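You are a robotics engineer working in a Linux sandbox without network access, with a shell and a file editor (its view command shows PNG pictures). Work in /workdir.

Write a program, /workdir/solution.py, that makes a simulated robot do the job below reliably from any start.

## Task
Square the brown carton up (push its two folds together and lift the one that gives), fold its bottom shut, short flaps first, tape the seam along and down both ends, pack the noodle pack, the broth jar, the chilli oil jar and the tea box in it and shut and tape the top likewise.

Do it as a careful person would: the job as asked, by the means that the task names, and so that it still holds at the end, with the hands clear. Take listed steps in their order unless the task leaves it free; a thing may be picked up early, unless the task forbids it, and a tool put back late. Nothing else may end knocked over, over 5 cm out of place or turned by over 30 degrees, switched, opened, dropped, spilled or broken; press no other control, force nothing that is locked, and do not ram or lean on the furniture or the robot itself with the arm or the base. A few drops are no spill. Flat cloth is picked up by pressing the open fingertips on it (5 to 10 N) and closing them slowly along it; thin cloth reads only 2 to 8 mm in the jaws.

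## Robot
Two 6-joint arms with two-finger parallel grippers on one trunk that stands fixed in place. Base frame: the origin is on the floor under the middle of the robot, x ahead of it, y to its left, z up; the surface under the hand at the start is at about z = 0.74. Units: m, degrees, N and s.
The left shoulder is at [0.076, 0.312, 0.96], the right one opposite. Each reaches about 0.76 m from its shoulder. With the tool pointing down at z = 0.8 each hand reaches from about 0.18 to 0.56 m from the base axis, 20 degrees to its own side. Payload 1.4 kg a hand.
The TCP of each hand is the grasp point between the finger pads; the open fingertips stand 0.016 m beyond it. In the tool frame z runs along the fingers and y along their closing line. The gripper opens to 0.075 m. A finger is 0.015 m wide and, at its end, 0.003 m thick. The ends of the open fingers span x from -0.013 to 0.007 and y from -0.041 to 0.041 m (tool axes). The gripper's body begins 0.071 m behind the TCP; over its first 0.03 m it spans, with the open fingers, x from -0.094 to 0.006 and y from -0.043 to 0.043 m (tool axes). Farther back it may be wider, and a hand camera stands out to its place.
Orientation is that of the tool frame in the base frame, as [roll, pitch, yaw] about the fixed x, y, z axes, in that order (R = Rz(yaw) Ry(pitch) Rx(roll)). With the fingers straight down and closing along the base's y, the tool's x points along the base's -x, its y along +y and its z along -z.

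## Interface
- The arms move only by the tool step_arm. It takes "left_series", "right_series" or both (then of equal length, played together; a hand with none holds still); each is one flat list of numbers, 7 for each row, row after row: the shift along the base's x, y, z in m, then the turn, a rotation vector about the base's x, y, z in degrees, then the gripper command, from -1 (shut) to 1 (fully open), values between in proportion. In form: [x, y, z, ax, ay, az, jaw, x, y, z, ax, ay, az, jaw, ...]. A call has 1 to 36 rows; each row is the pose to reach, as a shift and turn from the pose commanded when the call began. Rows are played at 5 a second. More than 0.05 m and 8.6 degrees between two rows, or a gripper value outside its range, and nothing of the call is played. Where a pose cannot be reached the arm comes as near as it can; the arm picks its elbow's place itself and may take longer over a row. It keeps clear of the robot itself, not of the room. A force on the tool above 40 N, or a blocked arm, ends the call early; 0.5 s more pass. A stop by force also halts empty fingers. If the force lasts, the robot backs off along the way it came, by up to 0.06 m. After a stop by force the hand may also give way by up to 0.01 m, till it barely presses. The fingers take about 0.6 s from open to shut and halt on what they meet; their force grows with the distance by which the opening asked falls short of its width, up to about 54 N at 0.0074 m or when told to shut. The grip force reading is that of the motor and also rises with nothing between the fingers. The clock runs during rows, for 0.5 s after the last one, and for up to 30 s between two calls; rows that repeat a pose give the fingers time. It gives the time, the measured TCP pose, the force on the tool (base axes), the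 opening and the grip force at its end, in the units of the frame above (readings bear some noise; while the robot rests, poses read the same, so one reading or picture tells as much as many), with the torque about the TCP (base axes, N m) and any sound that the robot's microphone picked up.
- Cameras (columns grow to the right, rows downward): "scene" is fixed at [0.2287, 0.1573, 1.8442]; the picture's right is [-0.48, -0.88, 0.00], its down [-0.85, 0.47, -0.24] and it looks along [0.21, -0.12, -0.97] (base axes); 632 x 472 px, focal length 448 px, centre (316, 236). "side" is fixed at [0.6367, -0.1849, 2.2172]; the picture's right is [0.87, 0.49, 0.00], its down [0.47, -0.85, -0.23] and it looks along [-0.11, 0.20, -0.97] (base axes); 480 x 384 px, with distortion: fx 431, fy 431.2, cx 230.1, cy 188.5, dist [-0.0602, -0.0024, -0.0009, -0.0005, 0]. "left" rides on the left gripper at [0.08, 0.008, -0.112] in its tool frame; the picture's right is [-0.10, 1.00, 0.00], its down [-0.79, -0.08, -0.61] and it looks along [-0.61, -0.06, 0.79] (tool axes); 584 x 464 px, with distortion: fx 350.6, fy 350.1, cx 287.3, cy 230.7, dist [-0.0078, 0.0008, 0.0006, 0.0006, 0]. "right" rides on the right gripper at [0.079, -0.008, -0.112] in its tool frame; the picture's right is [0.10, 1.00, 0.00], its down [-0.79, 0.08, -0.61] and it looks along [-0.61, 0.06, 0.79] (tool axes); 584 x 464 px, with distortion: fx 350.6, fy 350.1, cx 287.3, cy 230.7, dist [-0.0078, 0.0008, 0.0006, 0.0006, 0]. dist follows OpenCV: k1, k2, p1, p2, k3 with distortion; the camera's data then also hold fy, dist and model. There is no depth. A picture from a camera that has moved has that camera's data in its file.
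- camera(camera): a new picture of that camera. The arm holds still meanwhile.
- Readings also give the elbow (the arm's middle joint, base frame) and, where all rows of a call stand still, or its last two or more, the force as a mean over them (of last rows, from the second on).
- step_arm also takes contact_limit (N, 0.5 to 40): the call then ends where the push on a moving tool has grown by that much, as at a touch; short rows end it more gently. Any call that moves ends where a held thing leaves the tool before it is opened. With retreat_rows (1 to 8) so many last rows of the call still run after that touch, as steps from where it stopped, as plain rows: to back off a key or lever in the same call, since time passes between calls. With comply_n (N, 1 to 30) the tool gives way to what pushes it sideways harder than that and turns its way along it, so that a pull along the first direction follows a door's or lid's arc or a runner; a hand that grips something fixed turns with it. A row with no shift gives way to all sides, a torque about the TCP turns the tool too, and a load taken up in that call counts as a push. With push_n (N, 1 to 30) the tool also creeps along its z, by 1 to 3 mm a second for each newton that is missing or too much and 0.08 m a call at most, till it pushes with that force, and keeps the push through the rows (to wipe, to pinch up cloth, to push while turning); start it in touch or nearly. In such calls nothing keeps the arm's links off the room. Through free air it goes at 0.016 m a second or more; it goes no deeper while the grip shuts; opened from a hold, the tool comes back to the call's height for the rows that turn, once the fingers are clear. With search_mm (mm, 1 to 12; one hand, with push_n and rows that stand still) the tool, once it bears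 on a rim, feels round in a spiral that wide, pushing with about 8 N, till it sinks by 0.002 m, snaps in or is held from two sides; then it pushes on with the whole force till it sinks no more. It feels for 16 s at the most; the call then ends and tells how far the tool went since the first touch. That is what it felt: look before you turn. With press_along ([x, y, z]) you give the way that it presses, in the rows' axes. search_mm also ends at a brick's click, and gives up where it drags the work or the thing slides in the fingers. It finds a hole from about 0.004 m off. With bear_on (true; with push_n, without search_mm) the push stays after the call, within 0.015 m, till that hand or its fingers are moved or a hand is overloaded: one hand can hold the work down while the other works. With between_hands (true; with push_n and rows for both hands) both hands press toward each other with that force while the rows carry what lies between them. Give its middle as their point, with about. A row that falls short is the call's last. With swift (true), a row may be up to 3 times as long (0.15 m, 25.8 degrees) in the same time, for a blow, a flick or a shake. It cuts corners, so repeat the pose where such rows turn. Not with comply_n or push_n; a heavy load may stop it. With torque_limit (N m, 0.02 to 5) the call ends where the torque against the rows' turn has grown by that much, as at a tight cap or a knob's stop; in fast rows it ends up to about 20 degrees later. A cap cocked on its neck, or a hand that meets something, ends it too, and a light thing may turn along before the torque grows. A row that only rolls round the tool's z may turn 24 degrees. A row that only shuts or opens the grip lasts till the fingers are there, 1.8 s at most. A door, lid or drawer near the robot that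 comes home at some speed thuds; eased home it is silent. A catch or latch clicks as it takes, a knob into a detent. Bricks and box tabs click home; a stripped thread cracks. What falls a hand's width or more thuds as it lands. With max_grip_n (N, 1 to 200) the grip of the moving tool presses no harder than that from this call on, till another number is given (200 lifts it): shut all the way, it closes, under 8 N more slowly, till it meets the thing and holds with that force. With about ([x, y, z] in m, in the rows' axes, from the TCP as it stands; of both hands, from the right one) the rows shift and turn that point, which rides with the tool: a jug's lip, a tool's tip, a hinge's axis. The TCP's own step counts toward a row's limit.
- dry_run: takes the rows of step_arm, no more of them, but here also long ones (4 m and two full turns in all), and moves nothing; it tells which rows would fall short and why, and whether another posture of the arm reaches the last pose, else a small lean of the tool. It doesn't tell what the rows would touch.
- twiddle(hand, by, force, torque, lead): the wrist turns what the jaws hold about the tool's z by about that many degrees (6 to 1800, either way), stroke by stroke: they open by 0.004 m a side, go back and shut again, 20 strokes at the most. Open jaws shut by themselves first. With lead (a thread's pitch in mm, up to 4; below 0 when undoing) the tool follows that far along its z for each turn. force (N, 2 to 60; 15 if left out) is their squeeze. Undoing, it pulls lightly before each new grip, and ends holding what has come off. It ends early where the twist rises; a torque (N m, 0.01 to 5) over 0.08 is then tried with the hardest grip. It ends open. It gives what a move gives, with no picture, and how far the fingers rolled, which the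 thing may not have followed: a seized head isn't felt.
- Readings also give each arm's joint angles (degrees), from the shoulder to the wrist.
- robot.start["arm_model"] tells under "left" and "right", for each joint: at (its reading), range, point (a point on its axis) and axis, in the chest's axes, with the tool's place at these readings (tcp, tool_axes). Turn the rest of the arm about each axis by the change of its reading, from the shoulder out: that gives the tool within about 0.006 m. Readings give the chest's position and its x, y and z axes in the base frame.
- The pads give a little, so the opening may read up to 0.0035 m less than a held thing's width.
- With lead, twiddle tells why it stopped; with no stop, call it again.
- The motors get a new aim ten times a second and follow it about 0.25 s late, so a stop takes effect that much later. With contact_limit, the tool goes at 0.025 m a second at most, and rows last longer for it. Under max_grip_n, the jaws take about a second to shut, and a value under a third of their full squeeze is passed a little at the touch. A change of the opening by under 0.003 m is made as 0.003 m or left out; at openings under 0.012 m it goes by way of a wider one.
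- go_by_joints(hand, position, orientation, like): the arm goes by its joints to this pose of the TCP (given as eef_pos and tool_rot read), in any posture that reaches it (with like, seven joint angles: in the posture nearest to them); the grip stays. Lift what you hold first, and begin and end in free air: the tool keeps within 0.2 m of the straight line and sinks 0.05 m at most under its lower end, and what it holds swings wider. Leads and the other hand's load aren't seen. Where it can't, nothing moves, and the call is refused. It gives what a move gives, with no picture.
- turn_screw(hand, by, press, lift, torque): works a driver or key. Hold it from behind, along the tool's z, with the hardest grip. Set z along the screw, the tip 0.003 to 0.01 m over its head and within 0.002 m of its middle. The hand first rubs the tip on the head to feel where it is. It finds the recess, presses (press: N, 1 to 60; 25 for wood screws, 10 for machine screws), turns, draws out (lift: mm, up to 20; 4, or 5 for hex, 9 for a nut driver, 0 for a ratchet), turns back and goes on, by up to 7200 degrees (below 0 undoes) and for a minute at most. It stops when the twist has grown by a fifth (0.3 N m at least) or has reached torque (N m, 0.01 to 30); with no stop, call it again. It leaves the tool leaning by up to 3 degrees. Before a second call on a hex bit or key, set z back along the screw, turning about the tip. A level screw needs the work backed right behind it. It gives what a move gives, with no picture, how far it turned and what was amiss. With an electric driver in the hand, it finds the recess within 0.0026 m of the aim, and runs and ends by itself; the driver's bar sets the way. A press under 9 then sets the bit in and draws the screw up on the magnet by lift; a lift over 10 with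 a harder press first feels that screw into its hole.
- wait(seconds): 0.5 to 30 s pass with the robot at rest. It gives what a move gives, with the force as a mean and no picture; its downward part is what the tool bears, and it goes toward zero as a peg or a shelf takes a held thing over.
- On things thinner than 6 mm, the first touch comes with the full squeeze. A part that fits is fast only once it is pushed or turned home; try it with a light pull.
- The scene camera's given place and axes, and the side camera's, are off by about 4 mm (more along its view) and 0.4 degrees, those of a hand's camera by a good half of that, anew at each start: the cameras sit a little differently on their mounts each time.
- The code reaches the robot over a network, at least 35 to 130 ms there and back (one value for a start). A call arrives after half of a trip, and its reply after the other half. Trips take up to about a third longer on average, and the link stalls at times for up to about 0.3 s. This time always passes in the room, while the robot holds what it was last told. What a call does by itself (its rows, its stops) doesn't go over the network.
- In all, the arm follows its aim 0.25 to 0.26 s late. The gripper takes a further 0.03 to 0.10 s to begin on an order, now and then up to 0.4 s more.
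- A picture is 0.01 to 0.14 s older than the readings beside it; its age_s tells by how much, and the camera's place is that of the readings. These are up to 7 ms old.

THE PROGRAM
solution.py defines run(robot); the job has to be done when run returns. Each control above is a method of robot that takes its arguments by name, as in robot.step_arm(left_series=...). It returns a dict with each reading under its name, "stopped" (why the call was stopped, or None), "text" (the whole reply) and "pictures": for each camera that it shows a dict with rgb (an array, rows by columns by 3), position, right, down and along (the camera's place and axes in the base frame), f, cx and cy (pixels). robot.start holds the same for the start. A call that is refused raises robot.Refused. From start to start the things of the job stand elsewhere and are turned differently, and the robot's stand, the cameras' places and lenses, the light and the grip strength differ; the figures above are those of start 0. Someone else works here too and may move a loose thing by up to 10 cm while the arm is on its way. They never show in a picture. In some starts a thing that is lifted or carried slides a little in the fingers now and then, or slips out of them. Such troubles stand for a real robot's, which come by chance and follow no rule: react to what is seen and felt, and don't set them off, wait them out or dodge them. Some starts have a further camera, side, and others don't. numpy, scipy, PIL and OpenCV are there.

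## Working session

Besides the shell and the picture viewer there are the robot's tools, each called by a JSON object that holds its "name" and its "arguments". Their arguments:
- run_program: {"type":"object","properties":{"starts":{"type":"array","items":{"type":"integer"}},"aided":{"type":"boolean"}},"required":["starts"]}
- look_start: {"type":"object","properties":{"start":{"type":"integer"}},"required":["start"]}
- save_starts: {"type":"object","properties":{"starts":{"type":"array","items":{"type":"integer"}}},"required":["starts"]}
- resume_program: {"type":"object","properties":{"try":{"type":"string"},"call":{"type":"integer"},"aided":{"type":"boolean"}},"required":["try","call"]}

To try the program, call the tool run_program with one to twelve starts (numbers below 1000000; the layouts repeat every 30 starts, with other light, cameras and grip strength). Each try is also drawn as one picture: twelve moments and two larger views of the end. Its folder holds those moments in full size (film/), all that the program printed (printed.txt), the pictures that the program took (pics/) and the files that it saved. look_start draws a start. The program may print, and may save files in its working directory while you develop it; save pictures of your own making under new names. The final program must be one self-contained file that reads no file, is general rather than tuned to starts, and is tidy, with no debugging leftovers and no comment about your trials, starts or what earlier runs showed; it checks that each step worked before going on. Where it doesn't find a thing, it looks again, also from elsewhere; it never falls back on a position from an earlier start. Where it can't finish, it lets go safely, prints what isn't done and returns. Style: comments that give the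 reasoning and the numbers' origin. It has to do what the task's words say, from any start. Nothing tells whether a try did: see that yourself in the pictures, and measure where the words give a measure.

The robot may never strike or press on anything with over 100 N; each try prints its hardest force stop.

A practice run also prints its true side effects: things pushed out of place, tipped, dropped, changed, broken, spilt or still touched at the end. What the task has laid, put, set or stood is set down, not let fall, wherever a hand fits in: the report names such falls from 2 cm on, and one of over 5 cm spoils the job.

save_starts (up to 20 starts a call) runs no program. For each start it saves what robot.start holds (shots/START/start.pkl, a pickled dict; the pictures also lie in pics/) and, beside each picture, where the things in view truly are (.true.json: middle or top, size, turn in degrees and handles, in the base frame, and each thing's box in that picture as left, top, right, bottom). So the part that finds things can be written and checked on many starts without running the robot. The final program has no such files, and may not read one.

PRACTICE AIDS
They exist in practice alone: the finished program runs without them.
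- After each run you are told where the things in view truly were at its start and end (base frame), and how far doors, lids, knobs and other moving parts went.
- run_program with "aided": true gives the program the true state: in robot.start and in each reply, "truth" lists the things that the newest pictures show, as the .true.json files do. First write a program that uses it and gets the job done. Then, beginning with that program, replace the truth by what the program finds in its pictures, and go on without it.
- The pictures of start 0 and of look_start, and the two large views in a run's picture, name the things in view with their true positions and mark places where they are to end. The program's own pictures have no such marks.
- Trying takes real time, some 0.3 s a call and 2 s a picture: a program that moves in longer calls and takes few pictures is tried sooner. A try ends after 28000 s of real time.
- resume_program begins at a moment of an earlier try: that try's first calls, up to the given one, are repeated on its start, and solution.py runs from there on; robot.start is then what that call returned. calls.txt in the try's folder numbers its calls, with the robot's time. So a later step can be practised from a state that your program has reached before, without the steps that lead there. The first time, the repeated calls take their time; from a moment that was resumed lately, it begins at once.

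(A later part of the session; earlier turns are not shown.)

```bash
cd /workdir && G='^[0-9-]+:|^084|^\([0-9]+\) bo' W=150 dev/nt 084 shorts longs | sed -E 's/bottom up \[[-0-9, ]*\] shear//; s/ (lb|rb)=(9[0-9]|100)//g' | cut -c1-160
```

```text
084_start10
(165)  92 in [0.35, -0.003, 0.896] -95.0 bb=-4 
(174)  87 bb=-4 
13:5.9/5,0 28:5.5/4,0 43:5.1/4,0 56:6.0/4,0
21:4.1/5,-4 25:6.5/6,-4 30:8.9/8,-5 40:9.2/9,-6 56:8.1/11,-8 75:6.0/11,-8 87:6.1/11,-8
45:2.9 56:4.6 67:5.2 80:5.0 88:5.2
(201)  93 bb=91 bt=5 fb=91
(207)  92 in [0.484, -0.045, 0.896] -26.0 bb=53 fb=53 
084_start11
(177)  91 in [0.348, -0.005, 0.896] -95.0 
(186)  87 in [0.478, -0.038, 0.896] -31.0 
20:4.0/4,1 22:5.6/5,-0 25:7.5/6,-0 33:7.9/7,-0 48:6.5/8,0 62:6.2/8,0
17:4.0/5,-2 21:5.8/6,-3 25:7.5/7,-4 34:8.3/8,-5 45:8.0/10,-6 57:7.2/11,-7 65:7.7/11,-8 75:7.8/12,-8 89:7.1/12,-8
45:2.4 56:4.2 64:6.3 76:6.7 91:6.0
(216)  93 in [0.485, -0.034, 0.896] -25.0 bb=90 bt=4 fb=91
(219)  92 in [0.484, -0.036, 0.896] -25.0 bb=53 fb=53 
084_start14
(172)  92 in [0.347, -0.002, 0.896] -97.0 
(183)  87 in [0.478, -0.041, 0.896] -36.0 
(192)  87 in [0.477, -0.044, 0.896] -31.0 
19:4.5/4,1 23:5.8/5,-0 30:6.8/6,0 38:7.1/7,0 53:6.2/7,0 61:7.3/7,0
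16:4.6/3,-2 20:6.3/3,-1 24:8.4/4,-2 37:9.0/4,-2 52:7.4/5,-3 66:6.1/6,-3 79:5.8/7,-4 86:6.7/7,-4
45:2.5 55:4.4 65:5.7 78:5.6 88:5.8
(221)  93 in [0.476, -0.044, 0.896] -28.0 bb=91 bt=6 fb=91
(226)  92 in [0.475, -0.046, 0.896] -28.0 bb=53 fb=53 
084_start4
(167)  92 in [0.354, 0.002, 0.896] -98.0 
(177)  87 in [0.484, -0.039, 0.896] -31.0 
16:5.2/4,1 30:4.9/4,0 44:4.5/4,1 55:6.2/4,1 62:6.2/4,0
15:4.6/3,-1 19:6.2/3,-1 24:8.2/4,-1 39:8.2/5,-2 57:6.1/6,-3 71:5.6/6,-4 83:5.9/7,-4 90:6.4/7,-5
46:2.1 56:3.9 67:5.0 79:5.0 88:5.2
(208)  93 in [0.487, -0.036, 0.896] -31.0 bb=91 bt=6 fb=91
(211)  92 in [0.486, -0.039, 0.896] -31.0 bb=53 fb=53 
084_start6
(163)  93 in [0.348, -0.003, 0.896] -98.0 bb=-3 
(175)  88 in [0.477, -0.037, 0.896] -35.0 
(185)  87 in [0.475, -0.039, 0.896] -29.0 
14:5.2/4,0 28:5.1/4,0 42:4.2/4,-0 54:5.7/4,-0 63:5.7/4,-0
17:4.6/4,-3 23:6.2/5,-3 26:7.9/6,-4 41:8.3/7,-5 56:7.5/8,-5 68:7.8/9,-6 86:5.6/9,-6
46:2.1 58:3.3 68:4.6 81:4.5 88:4.9
(212)  93 in [0.475, -0.038, 0.896] -29.0 bb=91 bt=6 fb=91
(215)  92 in [0.473, -0.04, 0.896] -29.0 bb=53 fb=53 
084_start7
(157)  92 in [0.347, -0.004, 0.896] -97.0 bb=-3 
(168)  87 in [0.48, -0.039, 0.896] -34.0 bb=-3 
(180)  87 in [0.482, -0.043, 0.896] -29.0 bb=-3 
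19:3.5/5,-1 34:3.8/5,-1 47:4.6/5,-1 58:5.6/4,-1
23:4.8/3,-3 40:5.1/2,-2 54:5.6/1,-2 83:3.1/1,-2 91:4.5/1,-2
46:1.0 56:2.4 64:4.7 66:8.8 69:14.1 70:16.9 71:17.3 71:17.2 71:17.3 71:17.3 71:17.4
(212)  90 in [0.489, -0.013, 0.896] -30.0 bb=91 bt=8 fb=87 ft=-3 rb=101
(215)  89 in [0.492, -0.016, 0.896] -30.0 bb=54 fb=46 
(217)  89 in [0.492, -0.016, 0.896] -30.0 bb=54 fb=46 
(227)  87 in [0.482, -0.04, 0.896] -29.0 bb=54 fb=46 
40:-2.3/1,1 59:0.6/-1,1
(236)  87 in [0.482, -0.04, 0.896] -29.0 bb=54 fb=47
(239)  87 in [0.482, -0.04, 0.896] -29.0 bb=54 fb=46 
(241)  87 in [0.482, -0.04, 0.896] -29.0 bb=54 fb=46 
40:-2.6/1,0 60:0.1/-1,0
(250)  87 in [0.482, -0.04, 0.896] -29.0 bb=54 fb=47
(253)  87 in [0.482, -0.04, 0.896] -29.0 bb=54 fb=46 
084_start8
(159)  92 in [0.349, -0.003, 0.896] -94.0 bb=-3 
(167)  87 in [0.476, -0.039, 0.896] -30.0 bb=-3 
13:5.2/5,1 26:4.9/4,1 38:5.5/4,1 50:6.4/4,1 63:5.9/4,1
18:4.4/4,-3 23:6.4/5,-3 31:8.5/5,-4 45:8.0/6,-4 63:6.6/7,-5 79:5.5/7,-5 90:5.2/7,-5
45:2.7 57:3.8 67:5.0 82:3.9 86:4.4
(195)  92 in [0.476, -0.038, 0.896] -31.0 bb=91 bt=6 fb=91
(198)  92 in [0.475, -0.039, 0.896] -31.0 bb=53 fb=53 
084_start9
(207)  91 in [0.354, 0.008, 0.896] -96.0 bb=-3 
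(217)  87 in [0.484, -0.038, 0.896] -31.0 bb=-3 
15:4.7/4,1 28:4.1/4,0 41:3.7/5,0 52:4.8/5,0 61:5.1/5,0
14:4.9/3,-1 17:6.3/3,-1 23:7.9/4,-2 32:7.8/6,-3 49:6.1/7,-4 63:5.6/7,-4 76:5.6/8,-5 89:5.8/8,-5
46:1.9 57:3.7 66:5.3 80:4.7 87:5.3
(247)  93 in [0.485, -0.037, 0.896] -30.0 bb=91 bt=5 fb=91
(250)  91 in [0.484, -0.038, 0.896] -30.0 bb=53 fb=53 
```

```bash
cd /workdir && ls src exp && cat src/i_fold.py
```

```text
exp:
all.py
e1.py
e2.py
f.py
g1.py
o.py
q1.py
s1.py
s2.py
s3.py
s4.py
s5.py
s6.py
x1.py

src:
a_geom.py
b_motion.py
c_shapes.py
d_vision.py
dev.py
e_plan.py
f_scene.py
g_handle.py
h_carton.py
i_fold.py
j_tape.py
k_pack.py
l_job.py
z_run.py
# ---------------------------------------------------------------- folding


class Lid:
    """The upper end of the standing carton, where it was last seen."""

    def __init__(self, carton):
        self.carton = carton
        self.along, self.across = seam(carton)
        self.middle = carton.centre + HINGE[1] * Z

    def at(self, along, across, up):
        """A place by its distances from the middle of the shut short flaps."""
        return self.middle + along * self.along + across * self.across + up * Z

    def flap(self, out):
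        """Where the carton's state has the angle of the flap on one side."""
        sides = np.array([-Z, X, Z, -X]) @ self.carton.pose()[1].T
        return (BOTTOM if self.carton.posture == 'bottom up' else TOP) + int((sides @ out).argmax())

    def angles(self, out):
        """The angles of the flap on one side and of the one that faces it."""
        return self.carton.state[[self.flap(out), self.flap(-out)]]

    def expect(self, angle, *sides):
        self.carton.state[[self.flap(out) for out in sides]] = angle

    def look(self, scene):
        """See the carton and the angles of these flaps anew."""
        watch(scene, **{'bottom' if self.carton.posture == 'bottom up' else 'top': 12})
        return Lid(self.carton)


class Flap:
    """The way of a fingertip that folds a flap.

    It is given by a place on the hinge, the level way out from the carton, and a function of the
    flap's angle that gives the tool's axes. Toward the end, the tip may slide along the hinge.
    """

    def __init__(self, hinge, out, axes, slide=0):
        self.hinge, self.out, self.axes, self.slide = hinge, out, axes, slide

    def turned(self, angle):
        return turn(angle * cross(self.out, Z))

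    def pose(self, angle, gap=0.005, radius=0.056):
        """The tip runs on the outer face, 14 mm from the flap's edge."""
        return (self.hinge + self.slide * np.interp(angle, (25, 80), (0, 1))
                + self.turned(angle) @ (radius * Z + gap * self.out), self.axes(angle))

    def place(self, p):
        """How far in from the hinge and above it a point is."""
        return (self.hinge - p) @ self.out, p[2] - self.hinge[2]

    def way_out(self, angle):
        """The tip follows the flap as it springs back, and leaves."""
        back = np.linspace(angle - 12, 0.4 * angle, 4)
        return [To(*self.pose(a), push=0 * Z, speed=0.05) for a in back] + [
            To(self.pose(back[-1])[0] + 0.03 * Z + 0.07 * self.out)]


def crease(scene, flaps, until, push, now=0, slope=0):
    """Hands that are at their flaps fold them up to an angle; gives the angle, or 0 if they met nothing.

    Push has the force with which each hand starts. A hand that has no flap holds against the
    other, and what more that takes of it goes downward by a slope.
    """
    rig, first, out, load = scene.rig, dict(push), next(iter(flaps.values())).out, 0
    rig.go({h: [To(*flap.pose(now, 0.012), speed=0.06)] for h, flap in flaps.items()}, rest=0)
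    for _ in range(int((until - now) / 14) + 7):
        before, goal = now, min(now + 14, until)
        if not rig.go({h: [To(*flaps[h].pose(goal) if h in flaps else (), push=push[h], speed=0.04)] for h in push}):
            break
        slid = sum(level(h.at - h.aim) for h in push if h not in flaps)
        inward, up = np.mean([flap.place(h.at - slid) for h, flap in flaps.items()], 0)
        radius = np.hypot(inward, up)
        now = np.degrees(np.arctan2(inward, up) + np.arctan(0.005 / radius))
        load = np.mean([-h.force @ flap.turned(now) @ flap.out for h, flap in flaps.items()])
        TRACE.append(f'{now:.0f}:{load:.1f}'+''.join(f'/{h.force@out:.0f},{h.force[2]:.0f}' for h in push if h not in flaps)); note(*[np.round(x,1) for h in push for x in (h.force,1000*(h.at-h.aim))],cstate().split('shear')[-1])
        # Each step starts from the force that the last one took, so the soft arms do not lag.
        for h in push:
            if h in flaps:
                force = flaps[h].turned(min(10, now - before)) @ h.force
                push[h] = force * min(1.15 if now - before < 5 else 1, 14 / norm(force))
            else:
                push[h] = first[h] + np.clip((h.force - first[h]) @ out, -2, 9) * (out - slope * Z)
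        if now > until - (6 if load < 12 else 10) or radius < 0.035:
            break
    if now > 80:
        # A little more force takes them to their ends, however the carton has slid.
        rig.go({h: [To(*flap.pose(until), push=h.force - 3 * flap.turned(until) @ flap.out, time=0.8)] for h, flap in flaps.items()})
    note(*TRACE); TRACE.clear()
    return now if load > 1 else 0           # a crease takes 2.5 N at the least


def square_tube(scene):
    """Bring the tube to its place with its walls square or a little beyond.

    Short of square, it falls flat again at the least push.
    """
    carton = scene.carton
    for _ in range(5):
        shear = carton.state[SHEAR]
        if 87 < shear < 103 and norm(level(carton.centre - FOLD_AT)) < 0.03 and abs(heading(seam(carton)[0]) - 90) < 12:
            return
        cage(scene, FOLD_AT, 90, 1 if shear > 100 else -1)
        carton.state[SHEAR] = 90
        watch(scene, shear=10)
    raise Stuck('the carton does not stay square')


def fold_shorts(scene):
    """Both hands fold the short flaps together, so that their pushes balance.

    A flap stays at 0.6 of the angle at which it was held for 10 s. At the bottom they go to their
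    creases' end, to stay shut; at the top the goods are in the way.
    """
    carton = scene.carton
    until = 152 if carton.posture == 'bottom up' else 100
    for _ in range(3):
        square_tube(scene)
        lid = Lid(carton)
        # The hands start nearly level, where their tips have friction, and push along the
        # diagonal that squares the tube.
        aside = 0.025 * (carton.posture == 'bottom up' and carton.state[SHEAR] < 92)
        flaps = {h: Flap(lid.at(h.sign * HALF[1], -h.sign * aside, 0), h.sign * lid.along,
                         lambda a, h=h: leaning(h.sign * lid.along, np.interp(a, (0, 55, 100, 150), (70, 42, 36, 19))))
                 for h in scene.hands}
        scene.left.point = scene.right.point = TIP
        scene.reach({h: flap.pose(0, 0.035) for h, flap in flaps.items()}, jaw=opening(0.04))
        angle = crease(scene, flaps, until, {h: 3 * unit(lid.middle - flap.hinge) - 0.5 * Z for h, flap in flaps.items()})
        scene.rig.wait(10)
        note(cstate())
        scene.rig.go({h: flap.way_out(angle or until) for h, flap in flaps.items()})
        carton.state[SHEAR] = 90    # the flaps between the walls keep them square from now on
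        lid.expect(0.6 * angle, lid.along, -lid.along)
        if min(lid.look(scene).angles(lid.along)) > 40 and angle > until - 12:
            return
    raise Stuck('the short flaps do not stay folded')


def long_flaps(scene, lid, aside=0):
    """The hands' ways on the long flaps: the left one's on the far flap, the right one's in line with it."""
    return {scene.left: Flap(lid.at(0.02, HALF[0], 0.004), lid.across,
                             lambda a: tool(-Z - (0.6 - a / 150) * lid.across - 0.8 * lid.along, lid.along)),
            scene.right: Flap(lid.at(0.02, -HALF[0], 0.004), -lid.across,
                              lambda a: leaning(Rz(a / 8) @ -lid.across, 58 - a / 4, Rz(-a / 5) @ -lid.across), -aside * lid.along)}


def push_longs(scene, lid):
    """Crease the near flap and fold the far one, each against the other hand.

    A crease gives at about 8 N and takes no more as it goes on, so of two flaps that are pushed
    alike only one would fold. The hand that holds against it pushes at half the lever.
    """
    rig, (left, right) = scene.rig, scene.hands
    flaps = long_flaps(scene, lid)
    far, near = flaps[left], flaps[right]
    left.point = right.point = TIP
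    scene.reach({left: far.pose(0, 0.035, 0.032), right: near.pose(0, 0.035)}, jaw=-1)
    left.go(To(*far.pose(5, 0.005, 0.032), speed=0.05), rest=0)
    if crease(scene, {right: near}, 62, {left: -5 * far.out - Z, right: -5 * near.out - Z}) < 45:
        return False
    rig.go({left: [To(*far.pose(0, 0.012), push=0 * Z, time=1.5)], right: [To(near.pose(33, 0.005, 0.032)[0], near.axes(0), push=0 * Z, time=1.5)]})
    return crease(scene, {left: far}, 90, {left: -5 * far.out - Z, right: -4 * near.out - 2.5 * Z}, slope=0.8) > 75


def push_near(scene, lid, now, clamp):
    """The left hand clamps the carton by its far flap, and the right one folds the near flap."""
    left, right = scene.hands
    near = long_flaps(scene, lid, 0.055)[right]
    scene.rig.go({left: [To(lid.at(0.045, 0.022, 0.006), leaning(lid.along, 38), push=-clamp * Z, time=1.2)],
                  right: [To(*near.pose(now, 0.015), push=0 * Z, time=1.2)]}, rest=0)
    return crease(scene, {right: near}, 90, {right: near.turned(now) @ (3 * lid.across)}, now) > 75


def lock_shorts(scene, lid):
    """Fold the far flap over short flaps that stand half open, which would jam it.

    Leaning by 49 degrees, the right hand's underside is a level bar from its heel to its tip, long
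    enough to hold both short flaps down. From 45 degrees on, the long flap holds them itself.
    """
    rig, (left, right) = scene.rig, scene.hands
    heel, toe = vec(-0.094, 0, -0.055), TIP - 0.013 * X
    far = Flap(lid.at(0.005, HALF[0], 0.004), lid.across,
               lambda a: tool(-Z - (0.8 - a / 200) * lid.across - lid.along, lid.along), 0.05 * lid.along)

    def bar(s, z, lean, aside=-0.024):
        return lid.at(s, aside, z), leaning(-lid.along, lean, Z)
    left.point, right.point = TIP, heel
    scene.reach({right: bar(-0.07, 0.095, 68), left: far.pose(0, 0.035)}, jaw=-1)
    # The heel goes first, so that the toe clears the other flap's edge.
    right.go(To(*bar(-0.07, 0.035, 70), speed=0.06), To(*bar(-0.066, 0, 72), push=-3 * Z, speed=0.04),
             To(*bar(-0.043, 0, 72), push=-3 * Z + 0.5 * lid.along, speed=0.03))
    nshow('heel',right); note(cstate())
    right.point = (heel + toe) / 2
    right.go(To(*bar(0.008, -0.002, 47), push=-6 * Z, spin=15), To(*bar(0.004, -0.008, 45), push=-18 * Z, time=1.2))
    nshow('bar',right); note(cstate());
    angle = crease(scene, {left: far}, 52, {left: -5 * lid.across - Z, right: 4 * lid.across - 18 * Z})
    nshow(f'far {angle:.0f}'); note(cstate())
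    if angle < 38:
        return False
    # The right hand makes room, and goes on to clamp the carton by the short flap at its own end.
    held = left.force
    right.point = TIP
    rig.go({left: [To(left.at, push=0.6 * held)],
            right: [To(right.at, push=-2 * Z, time=0.8), To(*bar(0.03, 0.025, 42, -0.03), push=0 * Z, speed=0.06),
                    To(*bar(-0.07, 0.025, 35, -0.035), speed=0.1), To(*bar(-0.07, 0, 35, -0.035), push=-15 * Z, time=1.2)]})
    nshow('hop'); note(cstate())
    angle = crease(scene, {left: far}, 90, {left: held, right: 2 * lid.across - 15 * Z}, angle)
    nshow(f'far {angle:.0f}'); note(cstate())
    if angle < 75:
        return False
    near = long_flaps(scene, lid)[right]
    rig.go({left: [To(lid.at(0.045, 0.022, 0.006), leaning(lid.along, 38), push=-12 * Z, time=1.2)],
            right: [To(right.at, push=0 * Z, time=0.6), To(*bar(-0.09, 0.1, 35, -0.035))]})
    lid.expect(90, lid.along, -lid.along, lid.across)
    scene.reach({right: near.pose(0, 0.035)})
    return True


def fold_longs(scene):
    """Fold the long flaps. Let go after 8 s, they stay about half shut."""
    carton, (left, right) = scene.carton, scene.hands
    for _ in range(3):
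        if carton.posture == 'bottom up':
            bring(scene, TAPE_AT, TAPE_YAW)
            lid = Lid(carton)
            done = push_longs(scene, lid) and push_near(scene, lid, 30, 12)
        else:
            bring(scene, FOLD_AT, 115)
            lid = Lid(carton)
            done = lock_shorts(scene, lid) and push_near(scene, lid, 0, 20)
        scene.rig.wait(8)
        note(cstate())
        scene.rig.go({h: [To(h.at + 0.04 * Z + 0.015 * h.sign * lid.across, push=0 * Z, time=1.5),
                          To(h.at + 0.07 * Z + 0.05 * h.sign * lid.across)] for h in scene.hands})
        lid.expect(50 if done else 20, lid.across, -lid.across)
        if min(lid.look(scene).angles(lid.across)) > 30 and done:
            return
    raise Stuck('the long flaps do not stay folded')


TRACE=[]
```

```bash
cd /workdir && cat src/b_motion.py && cat exp/all.py && cat mk
```

```text
# ---------------------------------------------------------------- moving


class Stuck(Exception):
    """A step cannot be done."""


class Lost(Stuck):
    """A thing is not where, or not as, it should be."""


class Slipped(Stuck):
    """A hand has lost what it held."""


class Hand:
    """One arm: where it is meant to be, and what is commanded to get it there.

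    Joint angles are kept as the robot reads them, places as they truly are. The command leads
    the wanted angles by the friction's lag and by the bend that the wanted push needs, so a path
    is given as places and forces of a working point of the tool.
    """

    def __init__(self, rig, side):
        self.rig, self.side, self.sign = rig, side, SIDE[side]
        self.error = np.zeros(len(ARM_SPREAD))
        self.jaw = opening(self.width)
        self.point = TIP
        self.load = (0.0, TCP)      # the weight held, and where in the tool's axes it hangs
        self.held = None
        self.adopt()

    def adopt(self):
        """Take the measured pose as the commanded one, as the robot does after a stop."""
        self.cmd, self.q = self.read, self.measured
        self.lead, self.sag, self.push = np.zeros(6), np.zeros(6), np.zeros(3)

    def droop(self, q):
        """Degrees by which the load bends the joints."""
        return np.degrees(self.load[0] * jacobian(self.side, q, self.load[1])[2] / SPRING)

    def pose(self, q):
        return true_pose(self.side, q, self.error, self.load)

    def solve(self, p, R):
        """Read joint angles that truly bring the TCP to a pose, or None."""
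        back = turn(-self.error[9:12])
        base = mount(self.side)
        q = ik(self.side, base + back @ (p - base - self.error[6:9] / 1000), back @ R)
        return None if q is None else q - joint_error(self.side, q - self.error[:6], self.error, self.load)

    @property
    def read(self):
        r = self.rig.reading
        R = Rotation.from_euler('xyz', r[self.side + '_tool_rot'], degrees=True).as_matrix()
        return np.array(r[self.side + '_eef_pos'], float), R

    @property
    def measured(self):
        """Joint angles from the pose's reading, which is finer than their own."""
        q = ik(self.side, *self.read)
        return np.delete(self.rig.reading[self.side + '_joint angles'], 2) if q is None else q

    @property
    def tcp(self):
        return self.pose(self.measured)

    @property
    def at(self):
        """Measured place of the working point."""
        p, R = self.tcp
        return p + R @ self.point

    @property
    def aim(self):
        """Wanted place of the working point."""
        p, R = self.pose(self.q)
        return p + R @ self.point

    @property
    def R(self):
        return self.pose(self.q)[1]

    @property
    def width(self):
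        return self.rig.reading[self.side + '_width']

    @property
    def holds(self):
        """Whether the jaws, told to shut, are kept apart by something."""
        return self.width > 0.012

    @property
    def force(self):
        """What the working point pushes with, from how far it lags behind its command."""
        q = self.measured
        J = jacobian(self.side, q, self.point)
        bend = np.radians(ik(self.side, *self.cmd) - q - self.lead - self.droop(q))
        return np.linalg.solve(J / SPRING @ J.T, J @ bend)

    def joints(self, p, R):
        """Joint angles that bring the working point to p; at the edge of reach the tool leans."""
        q = self.solve(p - R @ self.point, R)
        if q is not None and (LIMITS[0] <= q).all() and (q <= LIMITS[1]).all():
            return q

        def miss(q):
            there, axes = self.pose(q)
            return np.r_[5000 * (there + axes @ self.point - p), turn_of(axes @ R.T)]
        first = np.clip(self.q if q is None else q, LIMITS[0] + 0.1, LIMITS[1] - 0.1)
        fit = least_squares(miss, first, bounds=LIMITS, xtol=1e-5)
        if norm(fit.fun) > 40:
            raise Stuck(f'the {self.side} arm does not reach {np.round(p, 3)}')
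        return fit.x

    def path(self, *stops):
        """A function of time giving (joints, push, jaw) along the stops, and its duration."""
        legs, q, p, R, push, jaw = [], self.q, self.aim, self.R, self.push, self.jaw
        for s in stops:
            if s.q is None:
                p1, R1 = p if s.p is None else s.p, R if s.R is None else s.R
                swing = None
            else:
                p1, R1 = self.pose(s.q)
                p1 = p1 + R1 @ self.point
                swing = (self.joints(p, R) if q is None else q, s.q)
            push1 = push if s.push is None else np.asarray(s.push, float)
            jaw = jaw if s.jaw is None else s.jaw
            rv = turn_of(R1 @ R.T)
            time = s.time or max(0.2, norm(p1 - p) / s.speed, norm(rv) / s.spin,
                                 norm(push1 - push) / 15)
            legs.append((time, p, p1, R, rv, push, push1, jaw, swing))
            q, p, R, push = s.q, p1, R1, push1

        def sample(t):
            for leg in legs:
                if t <= leg[0] + 1e-6 or leg is legs[-1]:
                    break
                t -= leg[0]
            time, p0, p1, R0, rv, f0, f1, jaw, swing = leg
            k = min(1.0, t / time)
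            if swing:
                q = swing[0] + k * (swing[1] - swing[0])
            else:
                q = self.joints(p0 + k * (p1 - p0), turn(k * rv) @ R0)
            return q, f0 + k * (f1 - f0), jaw
        return sample, sum(leg[0] for leg in legs)

    def command(self, q, push, lead, sag):
        J = jacobian(self.side, q, self.point)
        bend = J.T @ push / SPRING
        # With the tool 0.1 m behind its command at a light push, the robot takes the arm for blocked.
        most = max(0.088, 0.006 * norm(push))
        bend = np.degrees(bend) * most / max(most, norm(J @ bend))
        q = np.clip(q + bend + lead + sag, RANGE[:, 0] + 0.7, RANGE[:, 1] - 0.7)
        return fk(self.side, q)

    def rows(self, samples):
        """States (joints, push, jaw, lead, sag, commanded pose) for the samples of a path."""
        out, last, lead = [], self.q, self.lead
        missing = self.sag - self.droop(self.q)         # a new load is taken up over a few rows
        for q, push, jaw in samples:
            lead = np.clip(lead + 4 * (q - last), -np.maximum(STICK, -lead), np.maximum(STICK, lead))
            missing = missing * max(0.0, 1 - 3 / (abs(missing).sum() + 1e-9))
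            sag = self.droop(q) + missing
            out.append((q, push, jaw, lead, sag, self.command(q, push, lead, sag)))
            last = q
        return out

    def bridge(self, row):
        """Rows that lead from where a stop has left the arm to a row of its path."""
        self.cmd = p, R = self.read
        shift, twist = row[-1][0] - p, turn_of(row[-1][1] @ R.T)
        return [(*row[:-1], (p + k * shift, turn(k * twist) @ R)) for k in np.linspace(0, 1, 7)[1:-1]]

    def go(self, *stops, **how):
        return self.rig.go({self: stops}, **how)


class To:
    """A stop on a path: a pose, or joint angles to swing to; what is left out stays as it was."""

    def __init__(self, p=None, R=None, push=None, jaw=None, speed=0.15, spin=35, time=None, q=None):
        self.p, self.R, self.push, self.jaw, self.q = p, R, push, jaw, q
        self.speed, self.spin, self.time = speed, spin, time


def opening(width):
    """The jaw command for an opening in m."""
    return float(np.clip(width / 0.0375 - 1, -1, 1))


class Rig:
    """The robot with its two hands."""

    def __init__(self, robot):
        self.robot, self.reading = robot, robot.start
        self.hands = self.left, self.right = Hand(self, 'left'), Hand(self, 'right')
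        self.heard = ''             # the replies to the last path, which name its sounds

    def go(self, paths, rest=0.2, **options):
        """Play the hands' paths together; False if the robot stopped them."""
        plans = {h: h.path(*stops) for h, stops in paths.items()}
        duration = max(t for _, t in plans.values())
        count = int(np.ceil(duration * 5 - 1e-6))
        for _ in range(8):
            times = duration * np.arange(1, count + 1) / count
            rows = {h: h.rows([f(t) for t in times]) for h, (f, _) in plans.items()}
            excess = max(self.longest_step(h, r) for h, r in rows.items())
            if excess <= 1:
                break
            count = int(np.ceil(count * min(excess * 1.05, 2)))
        else:
            raise Stuck('a path is too abrupt for the arm')
        still = int(round(rest * 5))
        return self.play({h: r + r[-1:] * still for h, r in rows.items()}, **options)

    @staticmethod
    def longest_step(hand, rows):
        """The longest step between rows, as a share of what the robot takes (0.05 m, 8.6 degrees)."""
        poses = [hand.cmd] + [r[-1] for r in rows]
        return max(max(norm(b[0] - a[0]) / 0.048, norm(turn_of(b[1] @ a[1].T)) / 8.2)
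                   for a, b in zip(poses, poses[1:]))

    def play(self, rows, **options):
        self.heard = ''
        while all(rows.values()):
            # A call's turns count from its start, so it must not turn by half a circle or more.
            count = min(36, *map(len, rows.values()))
            while any(norm(turn_of(row[-1][1] @ h.cmd[1].T)) > 150 for h, r in rows.items() for row in r[:count]):
                count -= 1
            series = {}
            for h, r in rows.items():
                p0, R0 = h.cmd
                series[h.side + '_series'] = [float(x) for _, _, jaw, _, _, (p, R) in r[:count]
                                              for x in (*(p - p0), *turn_of(R @ R0.T), jaw)]
                h.q, h.push, h.jaw, h.lead, h.sag, h.cmd = r[count - 1]
            self.reading = self.robot.step_arm(**series, **options)
            self.heard += self.reading['text']
            stop = self.reading['stopped'] or ''
            false_alarm = any(f'({h.side} hand): the held thing left' in stop and not h.held for h in rows)
            if false_alarm:
                # The robot takes card that was between open fingers for a load: go on from there.
                count = min(count, int(re.search(r'row (\d+)', stop)[1])) - 1
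                rows = {h: r[:count] + h.bridge(r[count]) + r[count:] for h, r in rows.items()}
            elif stop or 'out of reach' in self.reading['text']:
                for h in rows:
                    h.adopt() if stop else self.retake(h)
                return False
            rows = {h: r[count:] for h, r in rows.items()}
        return True

    def retake(self, hand):
        """After a row fell short the commanded pose is not known, so the measured one is ordered."""
        hand.adopt()
        with contextlib.suppress(self.robot.Refused):
            self.reading = self.robot.go_by_joints(
                hand=hand.side, position=list(self.reading[hand.side + '_eef_pos']),
                orientation=list(self.reading[hand.side + '_tool_rot']), like=list(self.reading[hand.side + '_joint angles']))

    def settle(self, *hands, within=0.002, tries=3):
        """In free air: nudge each joint that friction left short until the point is in place."""
        for _ in range(tries):
            rows = {}
            for h in hands:
                if norm(h.at - h.aim) > within:
                    miss = h.q - h.measured
                    same_way = miss * h.lead > 0
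                    lead = np.where(same_way, h.lead + miss, np.sign(miss) * STICK * 0.9)
                    lead = np.clip(np.where(abs(miss) > 0.12, lead, h.lead), -3, 3)
                    rows[h] = [(h.q, h.push, h.jaw, now, h.sag, h.command(h.q, h.push, now, h.sag))
                               for now in ((h.lead + lead) / 2, lead, lead)]
            if not rows or not self.play(rows):
                return

    def insist(self):
        """Both hands slide something: they push on sideways until their points are in place."""
        for _ in range(3):
            misses = np.array([level(h.aim - h.at) for h in self.hands])
            # How far apart they are is up to the thing.
            between = unit(level(self.left.at - self.right.at))
            misses -= np.outer((0.5, -0.5), (misses[0] - misses[1]) @ between * between)
            if np.linalg.norm(misses, axis=1).max() < 0.005:
                return
            # Sideways the arms give by 7 mm a newton.
            self.go({h: [To(push=h.push + miss / 0.007, time=0.4)] for h, miss in zip(self.hands, misses)}, rest=0.4)

    def wait(self, seconds):
        self.reading = self.robot.wait(seconds=seconds)



CK=['survey','clear','square','stood','shorts','longs','taped','upright','packed','tshorts','tlongs','ttaped','back']
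def main(sc, extra):
    first=FIRST if 'FIRST' in globals() else extra or 0
    if not sc.gun.taken and getattr(sc.gun,'home',None): sc.gun.taken=[sc.gun.home]
    if not sc.gun.taken and first>6: sc.gun.taken=[sc.gun.pose()]
    o=[]
    try:
        for k in range(first, min(len(STEPS), globals().get('LAST',99)+1)):
            STEP[0]=k; STEPS[k][1](sc); STEP[0]=k+1; checkpoint(CK[k]); o.append(f'{CK[k]}:{sc.rig.robot.n}')
            if k<2: note(errors())
    finally: print(' '.join(o), f't={sc.rig.robot.clock:.0f} cpu={time.process_time():.0f}')
    let_go(sc)
#!/usr/bin/env python3
# mk experiment.py [run_prefix checkpoint]  -> solution.py (library + dev helpers + experiment); all starts of that run are embedded
import sys,glob,pickle
parts=sorted(glob.glob('/workdir/src/[a-y]_*.py'))+['/workdir/src/dev.py']+['/workdir/exp/'+f for f in sys.argv[1].split(',')]
s=''.join(open(f).read() for f in parts); R=[]
for run,ck in zip(sys.argv[2::2],sys.argv[3::2]):
    if ck[0]=='@':
        e=[e for k,name,a,e in pickle.load(open(glob.glob(f'/workdir/runs/{run}*/log.pkl')[0],'rb')) if k==int(ck[1:])][0]
        R.append(pickle.dumps((int(ck[1:]),e['scene'],None)).hex())
    for f in sorted(glob.glob(f'/workdir/runs/{run}*/ck_{ck}.pkl')):
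        b=open(f,'rb').read(); R.append(b.hex()); print('resume',f.split('/')[-2],pickle.loads(b)[0])
if R: s+=f'\nRESUME={R!r}\n'
compile(s,'solution.py','exec'); open('/workdir/solution.py','w').write(s)
```

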